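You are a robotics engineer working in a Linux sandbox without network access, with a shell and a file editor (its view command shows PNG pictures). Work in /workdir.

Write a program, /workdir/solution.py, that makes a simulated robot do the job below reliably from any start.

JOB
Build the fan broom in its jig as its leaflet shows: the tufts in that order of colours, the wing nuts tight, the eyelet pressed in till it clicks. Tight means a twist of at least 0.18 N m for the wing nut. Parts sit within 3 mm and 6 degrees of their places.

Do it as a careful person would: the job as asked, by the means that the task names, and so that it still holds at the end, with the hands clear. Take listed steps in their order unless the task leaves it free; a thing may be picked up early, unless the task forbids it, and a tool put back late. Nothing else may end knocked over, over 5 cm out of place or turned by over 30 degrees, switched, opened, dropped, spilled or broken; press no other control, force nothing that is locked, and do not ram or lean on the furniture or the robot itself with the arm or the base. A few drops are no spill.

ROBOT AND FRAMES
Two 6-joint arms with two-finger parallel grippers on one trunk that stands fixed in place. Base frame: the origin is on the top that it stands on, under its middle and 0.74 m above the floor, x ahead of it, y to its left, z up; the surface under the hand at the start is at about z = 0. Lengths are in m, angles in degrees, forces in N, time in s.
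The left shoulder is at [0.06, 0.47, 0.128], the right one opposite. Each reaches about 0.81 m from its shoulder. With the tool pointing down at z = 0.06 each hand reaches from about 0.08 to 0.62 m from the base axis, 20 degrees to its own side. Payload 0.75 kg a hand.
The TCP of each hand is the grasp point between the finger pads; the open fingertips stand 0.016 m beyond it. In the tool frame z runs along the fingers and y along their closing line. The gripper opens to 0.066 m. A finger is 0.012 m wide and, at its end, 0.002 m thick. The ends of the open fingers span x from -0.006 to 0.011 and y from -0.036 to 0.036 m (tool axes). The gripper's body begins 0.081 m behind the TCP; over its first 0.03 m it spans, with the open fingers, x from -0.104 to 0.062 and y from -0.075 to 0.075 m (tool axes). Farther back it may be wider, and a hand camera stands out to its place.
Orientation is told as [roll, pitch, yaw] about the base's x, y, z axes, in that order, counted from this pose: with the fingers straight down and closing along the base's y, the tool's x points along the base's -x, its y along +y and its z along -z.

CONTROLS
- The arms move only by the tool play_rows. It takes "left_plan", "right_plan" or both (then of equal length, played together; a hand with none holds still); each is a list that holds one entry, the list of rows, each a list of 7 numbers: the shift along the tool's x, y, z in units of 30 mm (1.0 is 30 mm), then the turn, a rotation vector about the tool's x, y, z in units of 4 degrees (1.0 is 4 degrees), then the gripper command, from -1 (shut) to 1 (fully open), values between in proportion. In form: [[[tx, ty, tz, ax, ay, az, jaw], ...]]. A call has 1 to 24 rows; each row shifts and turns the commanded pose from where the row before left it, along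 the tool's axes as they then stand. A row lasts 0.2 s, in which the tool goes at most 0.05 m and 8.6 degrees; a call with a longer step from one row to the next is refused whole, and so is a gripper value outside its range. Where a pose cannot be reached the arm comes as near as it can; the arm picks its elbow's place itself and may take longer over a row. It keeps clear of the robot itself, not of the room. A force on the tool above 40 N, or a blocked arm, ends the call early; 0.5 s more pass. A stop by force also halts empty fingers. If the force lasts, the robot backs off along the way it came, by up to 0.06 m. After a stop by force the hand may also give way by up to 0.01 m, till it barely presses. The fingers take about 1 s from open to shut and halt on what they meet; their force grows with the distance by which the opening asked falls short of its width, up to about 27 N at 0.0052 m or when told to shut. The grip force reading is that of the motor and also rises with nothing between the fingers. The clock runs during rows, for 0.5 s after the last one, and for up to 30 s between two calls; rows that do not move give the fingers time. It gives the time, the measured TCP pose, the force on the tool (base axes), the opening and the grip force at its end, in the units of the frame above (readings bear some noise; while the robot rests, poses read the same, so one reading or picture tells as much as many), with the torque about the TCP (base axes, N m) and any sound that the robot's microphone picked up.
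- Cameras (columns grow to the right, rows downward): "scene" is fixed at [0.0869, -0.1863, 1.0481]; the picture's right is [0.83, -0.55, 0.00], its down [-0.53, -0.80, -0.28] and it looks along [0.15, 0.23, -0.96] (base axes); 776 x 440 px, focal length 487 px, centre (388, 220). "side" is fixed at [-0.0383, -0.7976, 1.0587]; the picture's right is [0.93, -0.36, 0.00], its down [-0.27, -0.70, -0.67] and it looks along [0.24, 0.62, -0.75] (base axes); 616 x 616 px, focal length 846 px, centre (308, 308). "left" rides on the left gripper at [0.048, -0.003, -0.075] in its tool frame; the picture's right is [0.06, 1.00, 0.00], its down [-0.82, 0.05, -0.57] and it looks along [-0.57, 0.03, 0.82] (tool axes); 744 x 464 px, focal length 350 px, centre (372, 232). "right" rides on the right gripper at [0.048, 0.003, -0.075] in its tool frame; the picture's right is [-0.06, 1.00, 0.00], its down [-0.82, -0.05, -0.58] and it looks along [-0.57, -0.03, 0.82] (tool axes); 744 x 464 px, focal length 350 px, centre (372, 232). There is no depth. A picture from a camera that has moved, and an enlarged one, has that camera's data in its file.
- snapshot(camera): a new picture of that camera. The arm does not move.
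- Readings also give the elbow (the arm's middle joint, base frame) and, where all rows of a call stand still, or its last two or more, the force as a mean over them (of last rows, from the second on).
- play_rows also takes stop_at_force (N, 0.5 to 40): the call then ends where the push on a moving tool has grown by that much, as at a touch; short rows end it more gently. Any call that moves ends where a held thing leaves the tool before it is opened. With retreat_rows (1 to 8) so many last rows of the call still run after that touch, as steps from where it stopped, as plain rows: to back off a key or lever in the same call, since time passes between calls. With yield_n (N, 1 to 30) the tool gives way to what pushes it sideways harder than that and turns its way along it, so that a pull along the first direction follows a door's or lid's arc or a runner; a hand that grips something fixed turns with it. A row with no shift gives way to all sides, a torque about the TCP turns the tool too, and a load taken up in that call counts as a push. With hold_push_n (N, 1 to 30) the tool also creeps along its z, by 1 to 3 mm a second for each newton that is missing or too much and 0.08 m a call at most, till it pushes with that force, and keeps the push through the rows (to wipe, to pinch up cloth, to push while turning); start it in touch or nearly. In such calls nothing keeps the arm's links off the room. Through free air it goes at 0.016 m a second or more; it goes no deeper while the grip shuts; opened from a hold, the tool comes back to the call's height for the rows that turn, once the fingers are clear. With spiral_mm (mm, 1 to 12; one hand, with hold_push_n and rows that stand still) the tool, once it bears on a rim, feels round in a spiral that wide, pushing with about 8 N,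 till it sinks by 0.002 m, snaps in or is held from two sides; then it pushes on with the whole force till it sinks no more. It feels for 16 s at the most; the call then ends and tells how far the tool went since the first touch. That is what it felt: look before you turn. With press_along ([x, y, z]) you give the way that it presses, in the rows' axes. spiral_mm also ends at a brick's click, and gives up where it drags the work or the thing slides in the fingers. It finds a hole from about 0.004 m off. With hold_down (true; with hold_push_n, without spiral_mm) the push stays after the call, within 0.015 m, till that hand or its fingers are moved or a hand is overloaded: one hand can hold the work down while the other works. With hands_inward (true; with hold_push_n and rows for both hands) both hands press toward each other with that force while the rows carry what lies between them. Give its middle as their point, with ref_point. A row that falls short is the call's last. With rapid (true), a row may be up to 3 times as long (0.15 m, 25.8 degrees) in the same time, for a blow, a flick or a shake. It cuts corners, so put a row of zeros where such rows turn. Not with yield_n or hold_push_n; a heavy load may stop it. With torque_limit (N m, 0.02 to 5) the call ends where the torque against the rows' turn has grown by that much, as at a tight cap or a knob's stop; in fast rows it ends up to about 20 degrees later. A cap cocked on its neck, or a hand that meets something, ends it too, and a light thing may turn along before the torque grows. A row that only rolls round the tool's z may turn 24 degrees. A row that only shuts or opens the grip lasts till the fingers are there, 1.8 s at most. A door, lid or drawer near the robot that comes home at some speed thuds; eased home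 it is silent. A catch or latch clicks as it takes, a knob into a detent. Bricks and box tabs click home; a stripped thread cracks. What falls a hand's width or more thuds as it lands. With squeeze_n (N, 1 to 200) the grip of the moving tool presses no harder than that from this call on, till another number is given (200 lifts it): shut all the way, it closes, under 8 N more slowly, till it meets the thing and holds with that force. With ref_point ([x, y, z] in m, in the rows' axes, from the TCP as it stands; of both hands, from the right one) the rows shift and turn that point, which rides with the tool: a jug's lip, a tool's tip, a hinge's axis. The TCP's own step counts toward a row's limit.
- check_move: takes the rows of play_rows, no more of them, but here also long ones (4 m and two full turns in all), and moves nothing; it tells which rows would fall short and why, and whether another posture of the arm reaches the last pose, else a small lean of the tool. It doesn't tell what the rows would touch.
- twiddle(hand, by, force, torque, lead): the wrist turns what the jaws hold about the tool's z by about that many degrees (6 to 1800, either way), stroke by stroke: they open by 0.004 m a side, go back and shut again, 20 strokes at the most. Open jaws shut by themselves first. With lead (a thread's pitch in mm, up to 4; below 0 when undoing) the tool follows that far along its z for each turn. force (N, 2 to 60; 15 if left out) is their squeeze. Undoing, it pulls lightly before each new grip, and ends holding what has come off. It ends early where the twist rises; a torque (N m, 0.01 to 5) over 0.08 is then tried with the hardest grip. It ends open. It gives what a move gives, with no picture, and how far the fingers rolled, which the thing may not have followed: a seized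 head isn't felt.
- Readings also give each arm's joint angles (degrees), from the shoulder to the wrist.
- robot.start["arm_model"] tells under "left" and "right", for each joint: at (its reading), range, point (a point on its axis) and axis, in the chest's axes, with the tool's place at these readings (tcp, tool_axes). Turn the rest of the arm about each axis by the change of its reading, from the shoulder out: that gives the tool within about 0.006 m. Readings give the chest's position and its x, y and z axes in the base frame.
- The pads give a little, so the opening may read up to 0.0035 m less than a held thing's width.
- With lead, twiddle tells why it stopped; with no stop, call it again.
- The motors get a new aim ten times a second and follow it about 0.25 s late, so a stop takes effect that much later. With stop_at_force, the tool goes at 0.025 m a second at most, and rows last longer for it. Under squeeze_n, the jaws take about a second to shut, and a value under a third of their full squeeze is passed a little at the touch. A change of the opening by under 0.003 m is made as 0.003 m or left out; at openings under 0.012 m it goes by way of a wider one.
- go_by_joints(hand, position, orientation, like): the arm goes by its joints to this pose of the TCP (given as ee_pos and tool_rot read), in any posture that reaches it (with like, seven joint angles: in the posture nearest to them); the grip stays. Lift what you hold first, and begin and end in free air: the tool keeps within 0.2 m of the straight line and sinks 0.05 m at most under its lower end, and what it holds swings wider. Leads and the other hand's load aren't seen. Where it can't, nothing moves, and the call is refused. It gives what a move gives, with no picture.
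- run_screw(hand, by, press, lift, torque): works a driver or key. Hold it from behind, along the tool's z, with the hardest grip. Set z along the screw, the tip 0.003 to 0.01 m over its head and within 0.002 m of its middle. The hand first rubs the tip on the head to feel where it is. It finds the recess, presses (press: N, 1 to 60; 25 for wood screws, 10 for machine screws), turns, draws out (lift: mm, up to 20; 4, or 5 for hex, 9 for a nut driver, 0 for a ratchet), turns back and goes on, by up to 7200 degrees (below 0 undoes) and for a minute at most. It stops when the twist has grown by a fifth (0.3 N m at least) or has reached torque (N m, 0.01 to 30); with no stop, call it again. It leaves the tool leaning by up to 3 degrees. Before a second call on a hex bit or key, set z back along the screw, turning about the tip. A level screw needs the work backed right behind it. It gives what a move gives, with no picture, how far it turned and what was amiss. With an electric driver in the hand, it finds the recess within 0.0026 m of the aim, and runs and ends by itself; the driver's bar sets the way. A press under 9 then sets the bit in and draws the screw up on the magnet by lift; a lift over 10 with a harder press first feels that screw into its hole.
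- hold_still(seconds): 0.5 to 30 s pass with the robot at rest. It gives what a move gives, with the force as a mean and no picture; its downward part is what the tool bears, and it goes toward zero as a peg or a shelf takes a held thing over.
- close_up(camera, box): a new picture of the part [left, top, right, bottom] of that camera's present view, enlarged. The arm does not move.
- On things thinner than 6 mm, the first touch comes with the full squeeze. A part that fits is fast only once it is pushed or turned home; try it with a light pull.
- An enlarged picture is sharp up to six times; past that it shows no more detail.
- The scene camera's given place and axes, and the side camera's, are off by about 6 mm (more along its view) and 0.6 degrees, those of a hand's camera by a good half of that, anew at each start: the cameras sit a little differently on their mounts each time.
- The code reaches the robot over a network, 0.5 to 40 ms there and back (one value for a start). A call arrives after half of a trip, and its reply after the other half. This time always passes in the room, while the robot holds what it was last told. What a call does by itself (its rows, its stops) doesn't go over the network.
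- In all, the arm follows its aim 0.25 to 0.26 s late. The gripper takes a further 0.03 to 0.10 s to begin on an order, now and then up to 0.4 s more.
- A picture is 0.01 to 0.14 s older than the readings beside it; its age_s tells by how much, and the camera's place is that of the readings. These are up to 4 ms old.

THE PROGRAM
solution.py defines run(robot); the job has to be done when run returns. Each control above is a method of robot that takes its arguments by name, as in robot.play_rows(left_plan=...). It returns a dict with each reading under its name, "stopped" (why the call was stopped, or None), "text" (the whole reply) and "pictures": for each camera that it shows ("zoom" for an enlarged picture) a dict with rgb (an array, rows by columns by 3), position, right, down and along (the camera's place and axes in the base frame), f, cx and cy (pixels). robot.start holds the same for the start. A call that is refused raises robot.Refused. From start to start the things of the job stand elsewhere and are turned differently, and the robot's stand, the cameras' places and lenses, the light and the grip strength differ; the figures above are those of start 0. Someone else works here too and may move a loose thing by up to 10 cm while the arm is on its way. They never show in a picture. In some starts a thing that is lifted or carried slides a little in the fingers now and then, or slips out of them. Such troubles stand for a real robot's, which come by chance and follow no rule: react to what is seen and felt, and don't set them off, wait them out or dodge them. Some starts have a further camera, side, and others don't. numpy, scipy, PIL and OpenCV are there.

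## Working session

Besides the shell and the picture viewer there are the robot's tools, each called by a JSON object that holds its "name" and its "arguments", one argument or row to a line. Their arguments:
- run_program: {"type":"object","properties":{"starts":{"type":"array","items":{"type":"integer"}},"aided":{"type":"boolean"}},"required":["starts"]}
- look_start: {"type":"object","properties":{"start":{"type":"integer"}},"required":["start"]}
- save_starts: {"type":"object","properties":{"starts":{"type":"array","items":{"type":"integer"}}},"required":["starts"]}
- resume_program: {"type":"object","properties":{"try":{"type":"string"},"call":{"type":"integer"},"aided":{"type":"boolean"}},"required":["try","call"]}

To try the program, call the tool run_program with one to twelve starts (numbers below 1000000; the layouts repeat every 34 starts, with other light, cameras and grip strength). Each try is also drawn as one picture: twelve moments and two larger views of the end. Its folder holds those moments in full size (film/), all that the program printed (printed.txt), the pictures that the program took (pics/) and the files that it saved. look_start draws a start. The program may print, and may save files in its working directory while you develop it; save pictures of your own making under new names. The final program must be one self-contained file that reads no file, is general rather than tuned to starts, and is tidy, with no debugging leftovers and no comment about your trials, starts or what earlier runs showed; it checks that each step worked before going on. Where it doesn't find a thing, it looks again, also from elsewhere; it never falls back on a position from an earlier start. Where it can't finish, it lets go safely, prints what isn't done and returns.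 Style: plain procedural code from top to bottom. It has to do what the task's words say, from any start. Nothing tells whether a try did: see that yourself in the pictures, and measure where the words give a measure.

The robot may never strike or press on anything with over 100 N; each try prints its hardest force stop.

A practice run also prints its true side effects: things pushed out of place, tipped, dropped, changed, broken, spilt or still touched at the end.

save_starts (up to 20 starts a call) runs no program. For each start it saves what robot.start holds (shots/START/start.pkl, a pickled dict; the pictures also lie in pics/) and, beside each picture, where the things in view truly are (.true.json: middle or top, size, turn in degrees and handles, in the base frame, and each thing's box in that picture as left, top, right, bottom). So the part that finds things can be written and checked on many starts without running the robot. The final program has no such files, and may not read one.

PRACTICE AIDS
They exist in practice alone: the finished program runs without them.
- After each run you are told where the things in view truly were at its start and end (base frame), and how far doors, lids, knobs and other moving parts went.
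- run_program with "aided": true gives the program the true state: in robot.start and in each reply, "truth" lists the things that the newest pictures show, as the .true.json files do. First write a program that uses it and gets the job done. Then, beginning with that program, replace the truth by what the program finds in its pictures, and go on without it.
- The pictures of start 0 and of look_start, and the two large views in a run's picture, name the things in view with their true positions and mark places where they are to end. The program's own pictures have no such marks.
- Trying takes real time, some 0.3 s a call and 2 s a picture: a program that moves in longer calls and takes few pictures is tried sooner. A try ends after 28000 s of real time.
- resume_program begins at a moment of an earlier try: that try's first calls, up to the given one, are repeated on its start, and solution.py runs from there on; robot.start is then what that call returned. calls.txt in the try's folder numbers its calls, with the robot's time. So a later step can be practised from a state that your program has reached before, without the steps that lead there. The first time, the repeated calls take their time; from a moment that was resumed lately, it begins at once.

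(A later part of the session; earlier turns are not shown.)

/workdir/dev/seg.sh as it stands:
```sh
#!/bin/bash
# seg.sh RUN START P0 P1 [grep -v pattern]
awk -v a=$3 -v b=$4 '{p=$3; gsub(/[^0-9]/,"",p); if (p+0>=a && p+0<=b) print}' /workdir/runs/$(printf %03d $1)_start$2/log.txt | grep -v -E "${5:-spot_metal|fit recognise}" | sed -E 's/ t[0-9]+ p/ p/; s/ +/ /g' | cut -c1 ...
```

```bash
cd /workdir; cat src/i_finish.py; cat dev/hook.py
```

```text
# ---------------------------------------------------------------- tightening the nuts and pressing the eyelet home

NUT_START, NUT_HOME = 51., 45.3
FORK, FORK_OPEN = 22., 50.
STROKE_END, WRIST_END = 100., 168.


def wrist_angle(hand):
    return SIGN[hand] * ARM[hand]['q'][5]


def over(hand, point, leaning):
    """The tool with the middle of its axis at a point, leaning towards its shoulder, the wrist at its middle."""
    return shift(*point) @ pointing(bearing(hand, point), -leaning)


def working_lean(point):
    """The hand that reaches a point most nearly from straight above, and how far it has to lean."""
    for leaning in range(0, 31, 2):
        for hand in sorted(HANDS, key=lambda hand: norm(point[:2] - shoulder(hand)[:2])):
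            q = joints_for(hand, over(hand, point, leaning) @ shift(z=-TIP[2] - 30))
            if q is not None and q[2] > 40:
                return hand, leaning
    raise Trouble('no hand reaches a nut from above')


def look_at_nut(hand, part):
    """The nut's pose on its stud as the hand's camera has it, and its height over the jig."""
    jig = look_at_seat(hand, part['seat'], ROOM['jig'])
    pose = find_in_seat(close_look(hand, part, jig @ part['seat'], 12), part, jig @ part['seat'])
    if pose is None:
        forget(part, 'was not seen on its stud')
    part['pose'] = ROOM['jig'] @ inv(jig) @ pose
    return pose, (inv(jig) @ pose)[2, 3]


def rolled(hand, pose, angle):
    """The pose with the wrist turned to this angle."""
    return pose @ turn('z', angle - SIGN[hand] * joints_for(hand, pose)[5])


def centre_fork(hand, centre, beside=0.):
    """Bring the wrist's axis onto the nut's, or so far beside it, and leave the arm at rest there."""
    settle(hand, rolled(hand, centre, wrist_angle(hand)) @ shift(beside), .9, 4)
    relax(hand)


def feels_tight(hand, centre):
    """Turn slowly, with both fingers on the wings, till the twist is reached twice at the same place."""
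    stops = []
    while len(stops) < 5:
        roll(hand, -12)
        centre_fork(hand, centre, -2.5)
        if 'torque' not in (roll(hand, min(72, WRIST_END - wrist_angle(hand)), 3, torque_limit=.27) or ''):
            return False
        stops.append(wrist_angle(hand))
        if len(stops) > 1 and abs(stops[-1] - stops[-2]) < 6:
            return True
    return False


def fork_on(part, wrist):
    """Lower the open fingers on either side of a nut's wings, the wrist within 90 degrees of this angle.

    Gives the hand and its pose on the nut's axis.
    """
    stud = ROOM['jig'] @ shift(*part['seat'][:2, 3])
    hand, leaning = working_lean(apply(stud, (0, 0, 53)))
    height = 60 + leaning / 10
    take_turn(hand)
    ARM[hand]['jaw'] = FULL_OPEN
    travel(hand, over(hand, apply(stud, (0, 0, height)), leaning) @ shift(z=7 - TIP[2] - 30))
    pose, foot = look_at_nut(hand, part)
    centre = over(hand, apply(pose, (0, 0, height - foot)), leaning) @ shift(z=7 - TIP[2])
    along = rolled(hand, centre, wrap(heading(inv(rolled(hand, centre, 0)) @ pose) - wrist, 180) + wrist)
    ARM[hand]['jaw'] = FORK_OPEN
    slide(hand, along @ shift(z=-30))
    slide(hand, along, 6)
    return hand, centre


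def tighten(part):
    """Spin a nut down with the fingers as a fork beside its wings, and make it tight; tells whether it is."""
    hand, centre = fork_on(part, -10)
    for _ in range(18):
        centre_fork(hand, centre)
        jaws(hand, FORK)
        stop = 'askew' if ARM[hand]['width'] > FORK + 3 else roll(hand, STROKE_END - wrist_angle(hand), 9, torque_limit=.1)
        if stop:
            break
        roll(hand, -20)
        jaws(hand, FORK_OPEN)
        roll(hand, -180)
    tight = 'torque' in (stop or '') and feels_tight(hand, centre)
    roll(hand, -20)
    back_off(hand, FORK_OPEN)
    return look_at_nut(hand, part)[1] < NUT_HOME + 1.8 and tight


def loosen(part):
    """Undo a nut by about a quarter turn."""
    part['fast'] = False
    hand, centre = fork_on(part, 75)
    centre_fork(hand, centre)
    jaws(hand, FORK)
    roll(hand, -30, 9)
    centre_fork(hand, centre, -2.5)
    roll(hand, -120, 5)
    roll(hand, 20)
    back_off(hand, FORK_OPEN)


def press_home(part):
    """Press on the eyelet's head with the fingertips till it clicks; tells whether it did."""
    if 'snap' in ROOM['heard'] or 'click' in ROOM['heard']:
        return True
    hand, leaning = working_lean(apply(part['pose'], (0, 0, 21)))
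    arm, touching = ARM[hand], shift(-TIP[0], 0, -TIP[2])
    take_turn(hand)
    arm['jaw'] = FULL_OPEN
    travel(hand, over(hand, apply(part['pose'], (0, 0, 21)), leaning) @ touching @ shift(z=-25))
    pose, share = fit_part(close_look(hand, part, part['pose'], 8), part, part['pose'], 2)
    if share < .35:
        forget(part, 'was not seen in its hole')
    top = over(hand, apply(pose, (0, 0, 21)), leaning) @ touching
    jaws(hand, 14)
    go(hand, top @ shift(z=-2), 8, .6)
    play_rows(hand, [row(hand, np.zeros(6))] * 14, hold_push_n=30)
    resync(hand)
    for depth in (14, 18, 23):
        if 'snap' not in ROOM['heard'] and 'click' not in ROOM['heard']:
            play(hand, [arm['sent'] @ shift(z=depth)], depth / 3)
            resync(hand)
    back_off(hand, 14)
    return 'snap' in ROOM['heard'] or 'click' in ROOM['heard']


# ---------------------------------------------------------------- keeping the tufts in their slots

CREEP = 2.


def stray_tufts():
    """The tufts that lie off the ends of their slots as seen from every side; each notes by how much."""
    tufts = seated('tuft')
    offs = np.full(len(tufts), np.inf)
    for hand in views_of(apply(ROOM['jig'], (0, 130, 30)), 200, (0, 70, -70), 3):
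        jig = look_at_seat(hand, JIG_MIDDLE, ROOM['jig'])
        pic = take_close(hand, np.array([apply(jig @ part['seat'], (0, 60, 0)) for part in tufts]), 30)
        seen = np.array([binding_off(pic, part, jig @ part['seat']) for part in tufts])
        seen -= np.clip(np.median(seen), -2.2, -.4)
        offs = np.where(np.abs(seen) < np.abs(offs), seen, offs)
        if np.abs(offs).max() < CREEP:
            break
    for part, off in zip(tufts, offs):
        part['off'] = off
    return [part for part in tufts if (CREEP <= part['off'] < np.inf or part['off'] < -4) and part['pushes'] < 4]


def push_in(part):
    """Take a tuft that has crept outward by its binding, and push it back to the end of its slot."""
    crept = part['seat'] @ shift(y=part['off'])
    for _, hand, hold, pose in usable([hold for hold in HOLDS['tuft'] if hold['seats']], [ROOM['jig'] @ crept], obstacles(part))[:1]:
        take_turn(hand)
        ARM[hand]['jaw'] = FULL_OPEN
        travel(hand, pose @ hold['pose'] @ shift(z=-45))
        pose = look_at_seat(hand, part['seat'], ROOM['jig']) @ crept
        if close_on(hand, pose @ hold['pose'], hold):
            slide(hand, shift(*-pose[:3, 1] * (part['off'] + 2)) @ tool(hand), 1.5)
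            relax(hand)
        back_off(hand, hold['opening'])


def mend_tufts():
    """Push back the tufts that the work has shaken outward, and note those that are gone; tells whether all were in place.

    A tight nut pinches the tufts near it, so the nearest one is loosened first.
    """
    astray = stray_tufts() if seated('tuft') else []
    for part in astray[:1]:
        tight = [nut for nut in seated('nut') if nut['fast']]
        if tight:
            loosen(min(tight, key=lambda nut: apart(nut['seat'], part['seat'])))
    for part in astray:
        part['pushes'] += 1
        if not (0 < part['off'] < 19 and seated('clamp')):
            forget(part, 'is no longer in its slot')
        push_in(part)
    return not astray


# ---------------------------------------------------------------- the job

TUFTS = ((0, BLUE), (-1, YELLOW), (1, YELLOW), (-2, RED), (2, RED), (-3, GREEN), (3, GREEN))


def list_parts():
    """The parts in the leaflet's order, each with its seat in the jig."""
    parts = [make_part('tuft', colour, turn('z', -slot * SLOT_PITCH) @ shift(0, SLOT_END + .2, 27)) for slot, colour in TUFTS]
    parts.append(make_part('clamp', seat=shift(z=FAN_TOP)))
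    parts += [make_part(kind, seat=shift(*stud, z)) for kind, z in (('washer', CLAMP_TOP), ('nut', NUT_START)) for stud in STUDS]
    return parts + [make_part('eyelet', seat=shift(*EYE_HOLE, 19.5))]


def advance(part):
    """Seat a part or, if it sits, make it fast; tells whether that worked."""
    if not part['done']:
        ROOM['heard'] = ''
        return bring(part)
    part['fast'] = tighten(part) if part['kind'] == 'nut' else press_home(part)
    return part['fast']


def unfinished():
    return [part for part in PARTS if not (part['done'] and part['fast'])]


def keep_trying(tries, step, *arguments):
    """Repeat a step till it has worked; gives None, or why it did not."""
    reason = 'the tries are used up'
    for _ in range(tries):
        try:
            recover()
            if step(*arguments):
                return None
        except Trouble as trouble:
            reason = str(trouble)
    return reason


def build():
    """Do the steps in order; gives None, or why the next one cannot be done."""
    search(PARTS)
    for part in PARTS:
        if is_in_the_way(part):
            keep_trying(5, bring, part, True)
    for _ in range(4 * len(PARTS)):
        reason = keep_trying(14, advance, unfinished()[0])
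        if not reason:
            keep_trying(5, mend_tufts)
        if reason or not unfinished():
            return reason
    return 'the parts do not stay in their places'


def run(robot):
    PARTS[:] = list_parts()
    try:
        set_up(robot)
        reason = build()
    except Trouble as trouble:
        reason = str(trouble)
    for step in (recover, lambda: park('left'), lambda: park('right')):
        try:
            step()
        except Trouble as trouble:
            print(f'While clearing the hands: {trouble}.')
    left = unfinished() + [part for part in seated('tuft') if abs(part['off']) > 3]
    print(f'Not done: {", ".join(map(name, left))}; {reason or "not at the end of its slot"}.' if left else 'The broom is built.')

# ================= DEV HOOKS =================
import pickle as _pk, time as _time, sys as _sys, os as _os, re as _re
LOG=[]; CALLS=[]; _T0=_time.time()
np.set_printoptions(precision=2,suppress=True,linewidth=200)
_call=call
def call(control,**a):
    moment(); t=_time.time(); reply=_call(control,**a)
    ROOM['after']={h:(ARM[h]['sent'],ARM[h]['jaw']) for h in HANDS}
    ROOM['t']=reply.get('t',ROOM.get('t',0)); ROOM['reply']=reply
    if 'truth' in reply: ROOM['truth']=reply['truth']; watch(reply['truth'])
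    CALLS.append((control,_time.time()-t,{h:(ARM[h]['q'].copy(),inverse(h,ARM[h]['sent'])) for h in HANDS},[k[:-5] for k in a if k.endswith('_plan')],reply.get('stopped'),{h:reply.get(h+'_contact_force',[0]*3)+reply.get(h+'_ft_torque',[0]*3) for h in HANDS},_stack()))
    if reply.get('stopped'): say('STOP',reply['stopped'][:110],_stack()[:3])
    for k in reply:
        if 'out of reach' in k: say('SHORT',k[:5],str(reply[k])[:90],_stack()[:5])
    for l in reply.get('text','').splitlines():
        if l.startswith('heard'): say(l)
    return reply
_W={}
def watch(T):
    if not seated('clamp'): return
    ch=[]
    for t in T:
        c=np.array(t['centre'])*1000; k=None
        if 'tuft' in t['name']:
            d=apply(inv(ROOM['jig']),c); k=round(np.degrees(np.arctan2(d[0],d[1]))/12)
        elif 'stock' in t['name'] or 'clamp' in t['name']: k=t['name'][:5]
        if k is None: continue
        if k not in _W: _W[k]=[c,c]
        if norm(c-_W[k][1])>(1.2 if isinstance(k,int) else .9):
            _W[k][1]=c; d=c-_W[k][0]; ch.append((k,d[:2].round().astype(int).tolist(),*(['r%.1f'%(d[:2]@polar(1,12*k))] if isinstance(k,int) else [t['yaw']]),*(['tilt%d'%t['tilt']] if t['tilt'] else [])))
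    if ch: say('WATCH',ch,_stack()[1:4])
_LOGF=open('log.txt','w')
def say(*a): print('[%d t%.0f p%d]'%(len(CALLS),ROOM.get('t',0),len(LOG)),*a,flush=True,file=_LOGF)
def _stack():
    f=_sys._getframe(2); tag=[]
    while f and len(tag)<7:
        if f.f_code.co_name not in('traced','_run') and f.f_code.co_name[0]!='<': tag.append(f.f_code.co_name)
        f=f.f_back
    return tag
_prepare=prepare
def prepare(camera,raw):
    pic=_prepare(camera,raw); r=dict(raw); r['rgb']=cv2.imencode('.jpg',np.asarray(raw['rgb']),[cv2.IMWRITE_JPEG_QUALITY,96,cv2.IMWRITE_JPEG_SAMPLING_FACTOR,cv2.IMWRITE_JPEG_SAMPLING_FACTOR_444])[1]
    LOG.append(dict(camera=camera,raw=r,pose=pic['pose'],gains=CAMERA[camera]['gains'],stack=_stack(),call=len(CALLS),truth=ROOM.get('truth'),
        arm={k:v for k,v in ARM[camera].items() if k!='part'} if camera in HANDS else None,jig=ROOM.get('jig'),fits=[]))
    pic['log']=LOG[-1]
    return pic
_fit=fit_model
def fit_model(model,pic,guess,doubt,reaches,frame=None,edges=outline,play=()):
    pics=[pic]; out=_fit(model,pic,guess,doubt,reaches,frame,edges,play); fr=guess if frame is None else frame
    name=next(((p['kind'],p['colour']) for p in PARTS if p['model']['planes'] is model.get('planes')),('jig',None)); who=_stack()
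    for pic in pics:
        if 'log' in pic: pic['log']['fits'].append(dict(name=name,who=who[:2],guess=guess,pose=out[0],share=out[1],points=model['points']))
    if 'set_up' not in who and 'look_at_nut' not in who[:2] and 'look_at_seat' not in who[:2] and 'track' not in who and 'recognise' not in who and 'fit_both' not in who and not (name[0]=='nut' and 'find_in_seat' in who): say('  fit',who[who[0]=='fit_part'],name[0],'%.2f'%out[1],out[2],untwist(inv(fr)@out[0]@inv(guess)@fr).round(1),*([out[4].round(1)] if len(play) else []))
    return out
def trace(name,show):
    f=globals().get(name)
    if f is None: return
    def traced(*a,**k):
        t=_time.process_time()
        try: out=f(*a,**k)
        except Trouble as e: say(name,'TROUBLE',e); raise
        s=show(out,*a,**k)
        if s is not None: say(name,*s,*(['cpu %.1f'%(_time.process_time()-t)] if _time.process_time()-t>2 else []))
        return out
    globals()[name]=traced
def where(p): return None if p['pose'] is None else (middle_of(p).round().astype(int).tolist(),round(heading(p['pose'])),round(lean(p['pose'])))
trace('recognise',lambda o,pic,point,r,parts:(o[1],'%.2f'%o[0],point.round()) if o[0]>.6 else None)
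trace('scan',lambda o,cam,cells:(cam,'missing',[p['kind'] for p in PARTS if p['pose'] is None]))
trace('search',lambda o,parts,near=None:(o,[(p['kind'],where(p)) for p in parts]))
def _tt(part):
    w={'clamp':'bar'}.get(part['kind'],name(part).replace(' tuft',''))
    T=[t for t in ROOM.get('truth') or [] if w in t['name']]; m=(ROOM['jig']@part['seat'])[:2,3]
    T=sorted(T,key=lambda t:norm(np.array(t['centre'][:2])*1000-m))[:1]
    return [(np.round(np.array(t['centre'])*1000).astype(int).tolist(),t['yaw'],t['tilt'],t.get('foot_top_z')) for t in T]
trace('plan',lambda o,part,seats,aside=False:('TROUBLE no plan',where(part)) if o is None else ('=====',name(part),where(part),o[0],'seat' if o[4] else 'rest %s'%o[3][:2,3].round(),'w%d/%d'%(o[1]['width'],o[1]['opening']),'lean %d,%d'%(lean(o[2]@o[1]['pose']),lean(o[3]@o[1]['pose'])),'cost %.0f'%ROOM.get('plan cost',0)))
trace('pick',lambda o,hand,part,hold:(o,'width %.1f'%ARM[hand]['width']))
trace('find_again',lambda o,hand,part:(where(part),))
def _rt(hand,v): return apply(turn('z',-bearing(hand,tool(hand)[:3,3])),v).round(1)
trace('sink',lambda o,hand,goal,drop:(' ',round(drop,1),_rt(hand,held_off(hand,goal)[:3])))
trace('lower',lambda o,hand,goal:(_rt(hand,held_off(hand,goal)[:3]),untwist(inv(goal)@tool(hand)@ARM[hand]['held'])[3:].round(1)))
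trace('look_at_seat',lambda o,hand,seat,guess:(['%.2f'%f['share'] for f in LOG[-1]['fits']],(o@seat-guess@seat)[:3,3].round(1),ROOM['play'].round(1)))
_BO=[]
trace('binding_off',lambda o,pic,part,seat:_BO.append(round(float(o),1)))
def _bo(o): s=list(_BO); _BO.clear(); return (s,*(['ASTRAY',[(PARTS.index(p) if 0 else [q is p for q in PARTS].index(True),round(p['off'],1)) for p in o]] if o else []))
trace('stray_tufts',_bo)
trace('inspect',lambda o,part:(where(part),part['pose'][2,:3].round(2),_near(part)))
trace('fit_both',lambda o,pics,part,pose:(middle_of(part,pose).round(),'->',middle_of(part,o[0]).round(),'%.2f'%o[1]))
trace('claim_seat',lambda o,part,point:(part['done'],) if part['done'] else None)
trace('push_in',lambda o,part:(round(part['off'],1),'w %.1f'%min(ARM[h]['width'] for h in HANDS)))
trace('loosen',lambda o,part:(where(part),_tt(part)))
def _near(part):
    w={'clamp':'bar'}.get(part['kind'],name(part).replace(' tuft',''))
    c=apply(part['pose'],{'tuft':(0,83.5,0),'clamp':(0,86,4.5),'eyelet':(0,0,10.5)}.get(part['kind'],MIDDLE[part['kind']]))
    T=sorted([t for t in ROOM.get('truth') or [] if w in t['name']],key=lambda t:norm(np.array(t['centre'])*1000-c))[:1]
    return [('err',(c-np.array(t['centre'])*1000).round().astype(int).tolist(),t['yaw'],t['tilt']) for t in T]
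trace('try_seat',lambda o,hand,seat,aim:(bool(o),aim))
trace('find_mark',lambda o,hand,jig:(o[:2,3].round(1),))
trace('check_seat',lambda o,part,seat,jig,views:(o,'unseen' if part['pose'] is None else untwist(inv(ROOM['jig']@seat)@part['pose']).round(1),_tt(part)))
trace('look_at_nut',lambda o,hand,part:('foot %.1f'%o[1],'yaw %.0f'%heading(o[0]),_tt(part)))
trace('roll',lambda o,hand,angle,step=24.,**k:('%.0f'%angle,k,'at %.1f'%wrist_angle(hand),'w %.1f'%ARM[hand]['width'],ROOM['reply'][hand+'_contact_force']) if k else None)
def _held(hand):
    part=ARM[hand]['part']; p=tool(hand)@ARM[hand]['held']; w={'clamp':'bar'}.get(part['kind'],name(part).replace(' tuft',''))
    c=apply(p,{'tuft':(0,83.5,0),'clamp':(0,86,4.5),'eyelet':(0,0,10.5)}.get(part['kind'],MIDDLE[part['kind']]))
    T=sorted([t for t in ROOM.get('truth') or [] if w in t['name']],key=lambda t:norm(np.array(t['centre'])*1000-c))[:1]
    tl=np.degrees(np.arcsin(abs(p[2,1]))) if part['kind']=='tuft' else lean(p)
    return [('err',(c-np.array(t['centre'])*1000).round().astype(int).tolist(),'tilt %.0f/%d'%(tl,t['tilt'])) for t in T]
_lih=look_in_hand
def look_in_hand(hand):
    old=ARM[hand]['held']; ok=_lih(hand); pin=shift(*ARM[hand]['hold']['pinch']); d=untwist(inv(pin)@ARM[hand]['held']@inv(old)@pin)
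    say('held',[s for s in _stack() if s not in('check_hold','look_in_hand')][:1],d[[0,2,4]].round(1),'SLID' if max(abs(d[0]),abs(d[2]),abs(d[4])/3)>2.2 else '','%.2f/%d'%(max(f['share'] for f in LOG[-1]['fits']),len(LOG[-1]['fits'])),'' if ok else 'UNSEEN',_held(hand)); return ok
for _n in('tighten','press_home','feels_tight','put_aside','put_down','insert','bring','look_in_hand','travel','check_hold'): trace(_n,(lambda o,*a,**k:(o,)) if _n in('tighten','press_home','feels_tight','put_aside') else lambda o,*a,**k:None)
MOMENTS={}
def moment():
    arms={h:dict(ARM[h]) for h in HANDS}
    for h,(s,j) in ROOM.get('after',{}).items(): arms[h].update(sent=s,jaw=j)
    idx={h:[i for i,p in enumerate(PARTS) if p is arms[h].get('part')] for h in HANDS}
    MOMENTS['%.2f'%ROOM.get('t',0)]=(arms,{k:v for k,v in ROOM.items() if k not in('robot','reply','truth')},[dict(p) for p in PARTS],len(CALLS),idx,{c:dict(v) for c,v in CAMERA.items()})
def dump():
    moment(); _pk.dump(MOMENTS,open('moments.pkl','wb'))
    _pk.dump(LOG,open('log.pkl','wb')); _pk.dump(CALLS,open('calls.pkl','wb'))
    _pk.dump((ARM,{k:v for k,v in ROOM.items() if k not in('robot','reply')},CAMERA,PARTS),open('state.pkl','wb'))
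    say('real %.0f s, in calls %.0f s'%(_time.time()-_T0,sum(c[1] for c in CALLS)))
START=int((_re.findall(r'start(\d+)',_os.getcwd()) or [-1])[-1])
def tell_truth(word):
    J=[t for t in ROOM.get('truth') or [] if word in t['name']]
    h=ROOM.get('near'); J=[t for t in J if h is None or norm(np.array(t['centre'][:2])*1000-h)<40]
    say('TRUTH',[(t['name'][:6],t['centre'],t['yaw'],t['tilt'],t['foot_top_z']) for t in J])
def restore(robot,run=None):
    if not robot.start.get('t',0)>0: return False
    import glob
    for f in sorted(glob.glob('/workdir/runs/%s_start%d/moments.pkl'%('%03d'%run if run else '*',START)))[::-1]:
        M=_pk.load(open(f,'rb')); k=min(M,key=lambda k:abs(float(k)-robot.start['t']))
        if abs(float(k)-robot.start['t'])<.45: break
    else: raise Exception('no moment %s'%robot.start['t'])
    a,r,p,n,idx,cams=M[k]
    ARM.update(a); ROOM.update(r,robot=robot,reply=robot.start); PARTS[:]=p; CALLS[:]=[('x',0,None,[],None)]*n; CAMERA.update(cams)
    for q in PARTS: q.update({k:v for k,v in make_part(q['kind'],q['colour']).items() if k in('solids','model','pieces')})
    for h in HANDS: ARM[h]['part']=PARTS[idx[h][0]] if idx[h] else None
    for q,n in zip(PARTS,list_parts()): q.update(seat=n['seat'],fast=q['fast'] or n['fast']); q.setdefault('off',0.); q.setdefault('pushes',0)
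    ROOM.setdefault('misses',[]); ROOM['play']=np.r_[ROOM.get('play',[]),np.zeros(6)][:6]; rebuild_jig(); lay_out_room()
    say('restored from',f); return True

class Cap(BaseException): pass
_advance=advance; _TRIES={}
def advance(part):
    k=id(part); _TRIES[k]=_TRIES.get(k,0)+1
    if _TRIES[k]>CAP_TRIES+5*(part['kind']=='nut') or _time.time()-_T0>CAP_REAL: say('CAP TROUBLE capped'); raise Cap()
    return _advance(part)
CAP_TRIES,CAP_REAL=6,4500
```

```bash
cd /workdir; ls runs | tail -12; W=200 dev/seg.sh 48 32 205 236 | head -120
```

```text
047_start3
047_start7
048_start1
048_start14
048_start18
048_start21
048_start27
048_start31
048_start32
048_start4
048_start6
048_start9
[1025 p205] held ['try_seat'] [-0.1 0.1 -0.6] 0.86/1 [('err', [4, 0, 1], 'tilt 0/0')]
[1025 p205] try_seat True (-0.2, 0)
[1029 p206] look_at_seat ['0.81', '0.81', '0.81'] [ 0.3 -0.4 -0.4] [-0.4 -0.3 0.6 -0.1 0.3 0.4]
[1030 p207] check_seat True [ 0. 0.2 0.7 0. -0. 0.4] [([336, -56, 61], -75.0, 0, [0.051, 0.071])] cpu 2.0
[1033 p208] look_at_seat ['0.87', '0.91', '0.92'] [0.7 0.3 0.1] [-0.3 -0.2 0.6 0.1 0.2 0.2]
[1037 p210] look_at_seat ['0.86', '0.86', '0.86'] [ 0.2 1. -0.1] [-0.4 -0.5 0.3 -0. 0. 0.2]
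[1038 p211] stray_tufts [-0.7, -0.2, 0.3, -0.7, -0.7, -0.2, inf, -1.2, -0.7, 0.3, -1.2, -0.7, -0.7, -0.2]
[1041 p212] look_at_seat ['0.85', '0.86', '0.84'] [0.1 0.3 0.3] [-0.3 -0.7 0.5 0. 0.3 -0. ]
[1042 p213] look_at_nut foot 51.8 yaw 105 [([336, -56, 61], -75.0, 0, [0.051, 0.071])] cpu 2.9
[1047 p213] WATCH [(-1, [0, 2], 'r2.0'), (-2, [0, 2], 'r1.8')] ['play_rows', 'roll', 'tighten']
[1048 p213] roll 145 {'torque_limit': 0.1} at 99.4 w 22.4 [3.1, 5.9, 0.9]
[1055 p213] WATCH [('clamp', [0, 0], -90.0), ('broom', [0, 0], -91.0)] ['play_rows', 'roll', 'tighten']
[1056 p213] roll 200 {'torque_limit': 0.1} at 99.3 w 22.4 [2.2, 1.8, -0.1]
[1062 p213] WATCH [('clamp', [0, 1], -90.0), ('broom', [0, 1], -91.0)] ['play_rows', 'roll', 'tighten']
[1063 p213] roll 200 {'torque_limit': 0.1} at 99.6 w 22.4 [3.0, 2.9, 1.3]
[1069 p213] WATCH [(3, [1, 1], 'r1.4'), ('broom', [0, 0], -91.0)] ['play_rows', 'roll', 'tighten']
[1070 p213] roll 200 {'torque_limit': 0.1} at 99.3 w 22.4 [1.5, 0.9, 1.2]
[1076 p213] WATCH [('broom', [0, 1], -91.0)] ['play_rows', 'roll', 'tighten']
[1077 p213] roll 200 {'torque_limit': 0.1} at 99.4 w 22.4 [0.8, 1.4, -0.2]
[1084 p213] WATCH [(-1, [1, 1], 'r0.8')] ['play_rows', 'roll', 'tighten']
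[1085 p213] roll 200 {'torque_limit': 0.1} at 99.6 w 22.4 [2.3, 2.3, 1.2]
[1092 p213] roll 200 {'torque_limit': 0.1} at 99.5 w 22.2 [-3.6, -5.4, 0.1]
[1099 p213] roll 200 {'torque_limit': 0.1} at 99.2 w 22.4 [2.3, 1.1, 1.3]
[1109 p213] roll 200 {'torque_limit': 0.1} at 99.3 w 22.4 [0.1, -0.8, 0.2]
[1115 p213] WATCH [('clamp', [0, 2], -90.0)] ['play_rows', 'roll', 'tighten']
[1116 p213] roll 200 {'torque_limit': 0.1} at 99.1 w 22.4 [0.2, -1.1, 0.3]
[1122 p213] WATCH [('clamp', [0, 1], -90.0)] ['play_rows', 'roll', 'tighten']
[1123 p213] roll 200 {'torque_limit': 0.1} at 99.4 w 22.4 [0.0, -1.9, -0.2]
[1129 p213] WATCH [(3, [2, 0], 'r1.2'), ('clamp', [0, 0], -90.0), ('broom', [0, 0], -91.0)] ['play_rows', 'roll', 'tighten']
[1130 p213] roll 200 {'torque_limit': 0.1} at 99.6 w 22.4 [4.0, 4.1, 1.3]
[1136 p213] WATCH [(-3, [-2, -1], 'r0.4'), (2, [-2, 1], 'r0.1'), (1, [-1, 0], 'r-0.2'), (0, [-2, 0], 'r0.0'), (-1, [-2, 0], 'r0.4'), (-2, [-2, -1], 'r-0.1'), (3, [0, 0], 'r0.0'), ('clamp', [-1, 0], -9
[1137 p213] STOP stopped in row 13 (right hand): the torque grew by the amount asked; the commanded pose is now the measured on ['play_rows', 'roll', 'tighten']
[1138 p213] roll 200 {'torque_limit': 0.1} at 4.2 w 22.0 [-0.6, -0.5, -0.3]
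[1141 p213] WATCH [(-3, [0, 1], 'r0.8'), (2, [0, 1], 'r0.9'), (1, [1, 0], 'r0.2'), (0, [0, 1], 'r1.0'), (-1, [0, 1], 'r1.0'), (-2, [-1, 1], 'r1.3'), ('clamp', [0, 0], -90.0)] ['play_rows', 'roll', 'fe
[1142 p213] STOP stopped in row 18 (right hand): the torque grew by the amount asked; the commanded pose is now the measured on ['play_rows', 'roll', 'feels_tight']
[1143 p213] roll 72 {'torque_limit': 0.27} at 40.7 w 21.6 [0.5, 1.7, -0.4]
[1146 p213] STOP stopped in row 9 (right hand): the torque grew by the amount asked; the commanded pose is now the measured one ['play_rows', 'roll', 'feels_tight']
[1147 p213] roll 72 {'torque_limit': 0.27} at 48.6 w 22.4 [-1.1, -1.4, -0.9]
[1150 p213] STOP stopped in row 7 (right hand): the torque grew by the amount asked; the commanded pose is now the measured one ['play_rows', 'roll', 'feels_tight']
[1151 p213] roll 72 {'torque_limit': 0.27} at 49.8 w 22.0 [-1.5, -1.3, -0.3]
[1151 p213] feels_tight True
[1156 p214] look_at_seat ['0.90', '0.90', '0.90'] [ 0.1 0.1 -0.1] [-0.2 0.1 0.5 0.1 0.3 -0.1]
[1157 p215] look_at_nut foot 45.8 yaw 57 [([336, -57, 55], -123.0, 0, [0.045, 0.065])]
[1157 p215] tighten True cpu 5.3
[1160 p216] look_at_seat ['0.89', '0.89', '0.89'] [ 0.5 -0.3 0.1] [-0.3 0.3 0.4 0. 0.4 -0.1]
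[1164 p218] look_at_seat ['0.86', '0.84', '0.84'] [-0. 0.6 0. ] [-0.3 -0.1 0.3 -0.1 0. -0. ]
[1165 p219] stray_tufts [-0.7, 0.3, 0.8, -0.2, -0.2, 0.3, inf, -1.2, -0.2, -0.2, -0.7, -0.7, -0.7, -0.2]
[1215 p219] plan ===== nut ([179, 53, 7], 16, 90) right rest [ 50. -154.] w10/16 lean 40,42 cost 19 cpu 4.8
[1218 p220] recognise nut 0.67 [179. 53. 7.] cpu 6.4
[1218 p220] fit find_again nut 0.90 155 [-1.9 -1.5 2.4 0. 0.1 -0.3]
[1218 p220] find_again ([177, 51, 9], 16, 90) cpu 6.5
[1220 p221] fit pick nut 0.86 181 [-0.4 -0. 0.2 -0.1 0.2 0.1]
[1230 p221] pick TROUBLE the fingers missed the nut
[1230 p221] bring TROUBLE the fingers missed the nut
[1280 p221] plan ===== nut ([177, 51, 9], 16, 90) right rest [ 50. -154.] w10/16 lean 34,47 cost 21 cpu 5.3
[1284 p222] recognise nut 0.87 [177. 51. 9.] cpu 8.2
[1284 p222] fit find_again nut 0.77 137 [-0.3 0.9 0.3 0.1 0.2 0.1]
[1284 p222] find_again ([177, 52, 10], 16, 90) cpu 8.3
[1286 p223] fit pick nut 0.84 189 [-0. 0.1 -0.2 0.2 -0. 0. ]
[1295 p223] pick TROUBLE the fingers missed the nut
[1295 p223] bring TROUBLE the fingers missed the nut
[1345 p223] plan ===== nut ([177, 52, 10], 16, 90) right rest [150. -94.] w10/16 lean 46,39 cost 21 cpu 7.3
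[1349 p224] recognise nut 0.63 [177. 52. 10.] cpu 8.8
[1349 p224] fit find_again nut 0.84 169 [ 0.4 -1.2 -0.6 -0.1 -0. -0.1]
[1349 p224] find_again ([177, 51, 9], 16, 90) cpu 8.9
[1351 p225] fit pick nut 0.80 210 [-0.4 -0.1 0. -0.1 0. 0.1]
[1363 p225] pick TROUBLE the fingers missed the nut
[1363 p225] bring TROUBLE the fingers missed the nut
[1413 p225] plan ===== nut ([177, 51, 9], 16, 90) right rest [ 50. -154.] w10/16 lean 46,39 cost 21 cpu 7.1
[1417 p226] recognise nut 0.86 [177. 51. 9.] cpu 7.3
[1417 p226] fit find_again nut 0.78 152 [-0.6 0.4 0.3 -0.3 0.2 0.2]
[1417 p226] find_again ([176, 51, 9], 16, 90) cpu 7.4
[1419 p227] fit pick nut 0.85 214 [0.2 0.4 0.2 0.2 0.1 0. ]
[1429 p227] pick TROUBLE the fingers missed the nut
[1429 p227] bring TROUBLE the fingers missed the nut
[1480 p227] plan ===== nut ([176, 51, 9], 16, 90) right rest [150. -94.] w10/16 lean 36,43 cost 21 cpu 7.8
[1484 p228] fit find_again nut 0.85 178 [ 0.8 0.1 0.2 0.2 -0.5 -0.3]
[1484 p228] find_again ([177, 51, 9], 16, 90) cpu 7.8
[1486 p229] fit pick nut 0.82 219 [-0.1 -0.4 -0.1 -0. 0.1 -0.1]
[1495 p229] pick TROUBLE the fingers missed the nut
[1495 p229] bring TROUBLE the fingers missed the nut
[1546 p229] plan ===== nut ([177, 51, 9], 16, 90) right rest [ 50. -154.] w10/16 lean 29,46 cost 21 cpu 8.0
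[1549 p230] fit find_again nut 0.91 162 [-0.2 0.3 0.3 0.2 0. -0.1]
[1549 p230] find_again ([177, 52, 10], 16, 90) cpu 8.6
[1551 p231] fit pick nut 0.92 207 [-0.2 -0.2 -0.1 -0. 0.1 0.1]
[1561 p231] pick TROUBLE the fingers missed the nut
[1561 p231] bring TROUBLE the fingers missed the nut
[1613 p231] plan ===== nut ([177, 52, 10], 16, 90) right rest [ 50. -154.] w10/16 lean 36,43 cost 22 cpu 8.5
[1617 p232] recognise nut 0.79 [177. 52. 10.] cpu 9.9
[1617 p232] fit find_again nut 0.77 144 [-0.2 0.1 -0.3 -0.3 0.6 0.2]
[1617 p232] find_again ([177, 52, 9], 16, 90) cpu 10.1
[1619 p233] fit pick nut 0.83 196 [ 0.1 -0. 0. 0.2 0.1 -0.1]
[1629 p233] pick TROUBLE the fingers missed the nut
[1629 p233] bring TROUBLE the fingers missed the nut
[1679 p233] plan ===== nut ([177, 52, 9], 16, 90) left rest [110. 166.] w10/16 lean 29,51 cost 22 cpu 7.8
[1684 p234] recognise nut 0.83 [177. 52. 9.] cpu 6.7
[1684 p234] fit find_again nut 0.69 93 [ 1.7 -1.2 -1.4 -0.1 -0. -0.1]
[1684 p234] find_again TROUBLE the nut was not where it had been seen
[1684 p234] pick TROUBLE the nut was not where it had been seen
[1684 p234] bring TROUBLE the nut was not where it had been seen
[1690 p236] recognise nut 0.62 [177. 57. 9.] cpu 7.0
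```

```bash
cd /workdir; cat dev/calls.py dev/show.py dev/lib.py dev/sum.py dev/seg.sh dev/py; cat exp/drop.py; cat dev/build.py dev/sub.py
```

```text
exec(open('/workdir/dev/lib.py').read())
run=(int(sys.argv[1]),int(sys.argv[2])); a,b=int(sys.argv[3]),int(sys.argv[4]); h=sys.argv[5]
loadstate(run); C=pickle.load(open(rundir(run)+'/calls.pkl','rb')); off=ARM[h]['offsets']
p0=apply(forward(h,C[a][2][h][0]+off),TIP); r=p0-shoulder(h); r[2]=0; r/=norm(r); B=np.array([r,np.cross((0,0,1),r),(0,0,1)])
for i in range(a,b):
    c=C[i]
    if not c[3] and c[0]!='go_by_joints': continue
    q,s=c[2][h]; print(i+1,c[6][2:5],'rtz',(B@(apply(forward(h,q+off),TIP)-p0)).round(1),'cmd-read',(s-q).round(2),'F',(B@c[5][h][:3]).round())
print(q.round())
# usage: show.py RUN START idx idx ...  -> viz/show.png : logged pictures with best fit overlays
from lib import *
run=(int(sys.argv[1]),int(sys.argv[2])); loadstate(run); L=loadlog(run); ims=[]
mods={(p['kind'],p['colour']):make_part(p['kind'],p['colour'])['model'] for p in PARTS}
cols=int(os.environ.get('COLS',3)); S=float(os.environ.get('S',.7)); RAW=os.environ.get('RAW')
for i in map(int,sys.argv[3:]):
    l=L[i]; at_moment(run,l); pic=repic(l); im=u8(pic['rgb']).copy()
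    if l['fits'] and not RAW:
        f=max(l['fits'],key=lambda f:f['share'])
        m=mods.get(f['name']) or dict(ROOM['model'])
        im=overlay(pic,m,l['fits'][0]['guess'],1,im,(255,0,255)); im=overlay(pic,m,f['pose'],1,im)
    im=cv2.resize(im,None,fx=S,fy=S,interpolation=cv2.INTER_AREA if S<1 else cv2.INTER_CUBIC)
    cv2.putText(im,'%d %s %s'%(i,[s for s in l['stack'] if s not in('take','take_close','close_look')][:1],['%.2f'%f['share'] for f in l['fits']][:3]),(3,14),0,.5,(255,255,0),1); ims.append(im)
h=max(i.shape[0] for i in ims); w=max(i.shape[1] for i in ims)
out=np.zeros((h*((len(ims)+cols-1)//cols),w*min(cols,len(ims)),3),np.uint8)
for k,im in enumerate(ims): out[k//cols*h:k//cols*h+im.shape[0],k%cols*w:k%cols*w+im.shape[1]]=im
cv2.imwrite('/workdir/viz/show.png',out[...,::-1])
import glob,sys,pickle,time,os
sys.path.insert(0,'/workdir/dev')
for _f in sorted(glob.glob('/workdir/src/[a-y]_*.py')): exec(compile(open(_f).read(),_f,'exec'))
from mont import mont
from truth import truth
np.set_printoptions(precision=2,suppress=True,linewidth=200)
def start(s): return pickle.load(open(f'/workdir/shots/{s}/start.pkl','rb'))
def u8(a): return np.clip(a,0,255).astype(np.uint8)
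def overlay(pic,model,pose,s=2,im=None,col=(0,255,0),edges=None):
    if im is None: im=cv2.resize(u8(pic['rgb']),None,fx=s,fy=s,interpolation=cv2.INTER_CUBIC)
    P=model['points'][(edges or outline)(model,pic,pose)[0]]
    for u,v in project(pic,P,pose)[0]: cv2.circle(im,(int(u*s*16)-8,int(v*s*16)-8),16,col,-1,cv2.LINE_AA,4)
    return im
def true_jig(s):
    T=truth(s); w=[t for t in T if t['name']=='broom stock']
    c=w[0]['centre'] if w else {14:(.335,-.075),19:(.335,-.025)}[s]
    return flat(c[0]*1000,c[1]*1000-15,0)
def rundir(n): return glob.glob(f'/workdir/runs/{n:03d}_*')[0] if isinstance(n,int) else '/workdir/runs/%03d_start%d'%n
def loadlog(n):
    L=pickle.load(open(rundir(n)+'/log.pkl','rb'))
    for l in L: l['raw']['rgb']=cv2.imdecode(l['raw']['rgb'],1)
    return L
def loadstate(n):
    a,r,c,p=pickle.load(open(rundir(n)+'/state.pkl','rb')); ARM.update(a); ROOM.update(r); CAMERA.update(c); PARTS[:]=p
    for q in PARTS: q.update({k:v for k,v in make_part(q['kind'],q['colour']).items() if k in('solids','model','pieces')})
    ROOM['model']=make_model(jig_solids(),3)
def repic(l):
    if l['arm']: ARM[l['camera']].update(l['arm'])
    CAMERA.setdefault(l['camera'],dict(pose=l['pose']))['gains']=l['gains']
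    pic=prepare(l['camera'],l['raw']); pic['pose']=l['pose']
    return pic
COLS=dict(red=RED,yellow=YELLOW,green=GREEN,blue=BLUE)
def tpose(t):
    n=t['name'].split()[-1]; x,y,z=np.array(t['centre'])*1000; a=t['yaw']
    if n=='nut': return flat(x,y,a,7)@turn('x',90)@shift(z=-10) if t['tilt']>45 else flat(x,y,a,z-10)
    if n=='washer': return flat(x,y,0,12)
    if n=='eyelet': return flat(x,y,0,0)
    if n=='bar': return flat(x,y,a+90)@shift(0,-86)
    return flat(x,y,a+90,7)@shift(0,-83.5)
def true_parts(s):
    out=[]
    for t in truth(s%34):
        n=t['name'].split()[-1]
        if n in('nut','washer','eyelet','bar','tuft'):
            p=dict(_PT.setdefault((n,t['name']),None) or make_part({'bar':'clamp'}.get(n,n),COLS.get(t['name'].split()[0]))); _PT[n,t['name']]=dict(p); p['pose']=tpose(t); out.append(p)
    return out
_PT={}
def say(*a): print(*a)
def scatter(series,w=300,h=240,title='',lim=None):
    im=np.full((h,w,3),255,np.uint8); X=np.concatenate([s[0] for s in series]); Y=np.concatenate([s[1] for s in series])
    x0,x1,y0,y1=lim or (X.min(),X.max()+1e-9,Y.min(),Y.max()+1e-9)
    f=lambda x,y:(int(8+(x-x0)/(x1-x0)*(w-16)),int(h-8-(y-y0)/(y1-y0)*(h-16)))
    cv2.line(im,f(x0,0),f(x1,0),(200,200,200)); cv2.line(im,f(0,y0),f(0,y1),(200,200,200))
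    for (xs,ys),c in zip(series,[(220,0,0),(0,150,0),(0,0,220),(0,0,0),(200,120,0),(150,0,150)]*5):
        for x,y in zip(xs,ys): cv2.circle(im,f(x,y),2,c,-1)
    cv2.putText(im,title+' x%.2f..%.2f y%.2f..%.2f'%(x0,x1,y0,y1),(2,10),0,.35,(0,0,0)); cv2.rectangle(im,(0,0),(w-1,h-1),(0,0,0))
    return im
_MOM={}
def at_moment(run,l):
    if run not in _MOM: _MOM[run]=list(pickle.load(open(rundir(run)+'/moments.pkl','rb')).values())
    a,r,p,n,idx,cams=min(_MOM[run],key=lambda m:abs(m[3]-l['call']+.6))
    ROOM.update(r); PARTS[:]=[dict(q) for q in p]; ARM.update({h:dict(v) for h,v in a.items()})
    for h in HANDS: ARM[h]['part']=PARTS[idx[h][0]] if idx[h] else None
is_allowed=lambda *a: True
ROOM.setdefault('misses',[])
import sys,re,glob
# compact story of a run: sum.py RUN [STARTS...]  (env FROM=kind)
run=int(sys.argv[1]); starts=sys.argv[2:] or sorted((re.search(r'start(\d+)',d).group(1) for d in glob.glob('/workdir/runs/%03d_*'%run)),key=int)
for s in starts:
    out=[]; cur=None
    for l in open('/workdir/runs/%03d_start%s/log.txt'%(run,s)):
        m=re.match(r'\[(\d+) t(\d+) p(\d+)\] (.*)',l)
        if not m: continue
        n,t,p,x=m.groups()
        if x.startswith('plan ====='):
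            k=re.match(r'plan ===== (.*?) \(.*\) (left|right) (seat|rest)',x); c=re.search(r'cost (\d+)',x).group(1)
            nm=k.group(1); nm=nm[0].upper() if 'tuft' in nm else nm[0]
            out.append(' %s%s%s@%s'%(nm+'w'*(' w10/' in x),k.group(2)[0] if k.group(3)=='rest' else k.group(2)[0].upper(),'(%s)'%c if int(c)>12 else '',p)); last=''
        elif 'TROUBLE' in x:
            r=x.split('TROUBLE')[1].strip()[:46].replace('the ','')
            if not out or out[-1]!='{%s}'%r: out.append('{%s}'%r)
        elif x.startswith('check_seat'): out.append('+' if 'True' in x[:16] else '-')
        elif x.startswith('try_seat False'): out.append('x')
        elif x.startswith('stray_tufts'): out.append('{%s}'%re.sub(r'np.float64|[ ()]','',x.split('ASTRAY')[1].split('cpu')[0]) if 'ASTRAY' in x else '')
        elif x.startswith('push_in'): out.append('>')
        elif x.startswith('loosen'): out.append('L')
        elif x.startswith('inspect'): out.append('I')
        elif x.startswith('SHORT'): out.append('#')
        elif 'UNSEEN' in x: out.append('u')
        elif 'SLID' in x: out.append('~')
        elif x.startswith('pick False'): out.append('?')
        elif x.startswith('tighten'): out.append('T' if 'True' in x else 't!')
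        elif x.startswith('press_home'): out.append('P' if 'True' in x else 'p!')
        elif x.startswith('search'): out.append('S' if 'True' in x[:12] else 's!')
        elif x.startswith('heard'): out.append('<%s>'%x[7:12])
        elif x.startswith('STOP') and 'torque' not in x and 'held thing' not in x: out.append('[%s]'%x.split(':')[1][:25])
        elif x.startswith('real'): out.append(' '+x.split(',')[0])
    print('==',s,''.join(out)[:int(__import__('os').environ.get('MAX',900))])
#!/bin/bash
# seg.sh RUN START P0 P1 [grep -v pattern]
awk -v a=$3 -v b=$4 '{p=$3; gsub(/[^0-9]/,"",p); if (p+0>=a && p+0<=b) print}' /workdir/runs/$(printf %03d $1)_start$2/log.txt | grep -v -E "${5:-spot_metal|fit recognise}" | sed -E 's/ t[0-9]+ p/ p/; s/ +/ /g' | cut -c1-${W:-170}
#!/bin/bash
# run a snippet with lib loaded
cd /workdir/dev; (echo "import sys; sys.path.insert(0,'/workdir/dev')"; echo "exec(open('/workdir/dev/lib.py').read())"; cat) > /tmp/snip$$.py; OMP_NUM_THREADS=1 python3 /tmp/snip$$.py "$@"

# deliberate drops over the jig
import random
def drop_test(part,places,n):
    rnd=random.Random(START*7+len(CALLS))
    _ins=insert
    st=dict(n=0)
    def fake(hand,planned):
        if st['n']>=n: return _ins(hand,planned)
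        st['n']+=1; arm=ARM[hand]
        for _ in range(200):
            x,y=places(rnd); yaw=rnd.uniform(-60,60)
            m=middle_of(part,tool(hand)@arm['held']); tgt=apply(ROOM['jig'],(x,y,rnd.uniform(70,90)))
            g=shift(*tgt)@turn('z',yaw)@shift(*-m)@tool(hand)
            if joints_for(hand,g) is not None and is_free(hand,g,8): break
        else: say('no drop place'); return _ins(hand,planned)
        travel(hand,g); jaws(hand,FULL_OPEN); call('hold_still',seconds=1.5); call('snapshot',camera='scene')
        say('DROPPED TROUBLE drop',st['n'],round(x),round(y))
        raise Trouble('dropped')
    globals()['insert']=fake
    r=keep_trying(4*n+4,lambda: bring(part))
    globals()['insert']=_ins
    say('DROPTEST',name(part),r,st['n'])
    return r
_adv2=advance
def advance(part):
    i=[q is part for q in PARTS].index(True)
    if i in DROPS and not part['done']:
        places,n=DROPS.pop(i)
        r=drop_test(part,places,n)
        if r: raise Cap()
        if not DROPS and START in DROPPERS: raise Cap()
        return True
    return _adv2(part)
fan=lambda r:(r.uniform(-90,90),r.uniform(100,220))
mid=lambda r:(r.uniform(-100,100),r.uniform(-40,140))
DROPPERS=(4,9,18,27,31)
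DROPS={7:(mid,1),8:(mid,2),10:(mid,3),11:(mid,3)} if START in DROPPERS else {}
_build=build
def build():
    r=_build()
    if not r:
        for nut in seated('nut'):
            say('SECOND PASS'); say('again',tighten(nut))
    return r
CAP_REAL=5000
import sys,glob
# usage: build.py final | build.py dev | build.py EXPFILE
src=''.join(open(f).read() for f in sorted(glob.glob('/workdir/src/[a-z]_*.py')))
a=sys.argv[1]
if a!='final':
    src+=open('/workdir/dev/hook.py').read()
    if a!='dev': src+=open(a).read()
    src+='''
_run=run
def run(robot):
    try: _run(robot)
    except Cap: print('capped')
    finally: dump()
'''
open('/workdir/solution.py','w').write(src.rstrip('\n')+'\n')
compile(src,'solution.py','exec'); print('built',src.count('\n'),'lines')
def sub(f,a,b,n=1):
    f='/workdir/'+f; s=open(f).read(); assert s.count(a)>=1,(f,a); open(f,'w').write(s.replace(a,b) if n==0 else s.replace(a,b,n))
def redef(f,name,text):
    import re
    f='/workdir/'+f; s=open(f).read(); m=re.search(r'^def %s\(.*?(?=^\S|\Z)'%name,s,re.S|re.M); assert m,name
    body=m.group(0); tail=body[len(body.rstrip('\n')):]
    open(f,'w').write(s[:m.start()]+(text.strip('\n')+tail if text.strip() else '')+s[m.end():])
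_sub,_redef=sub,redef
def _p(f): return f if '/' in f else 'src/%s.py'%f
def sub(f,a,b,n=1): _sub(_p(f),a,b,n)
def redef(f,name,text): _redef(_p(f),name,text)
```

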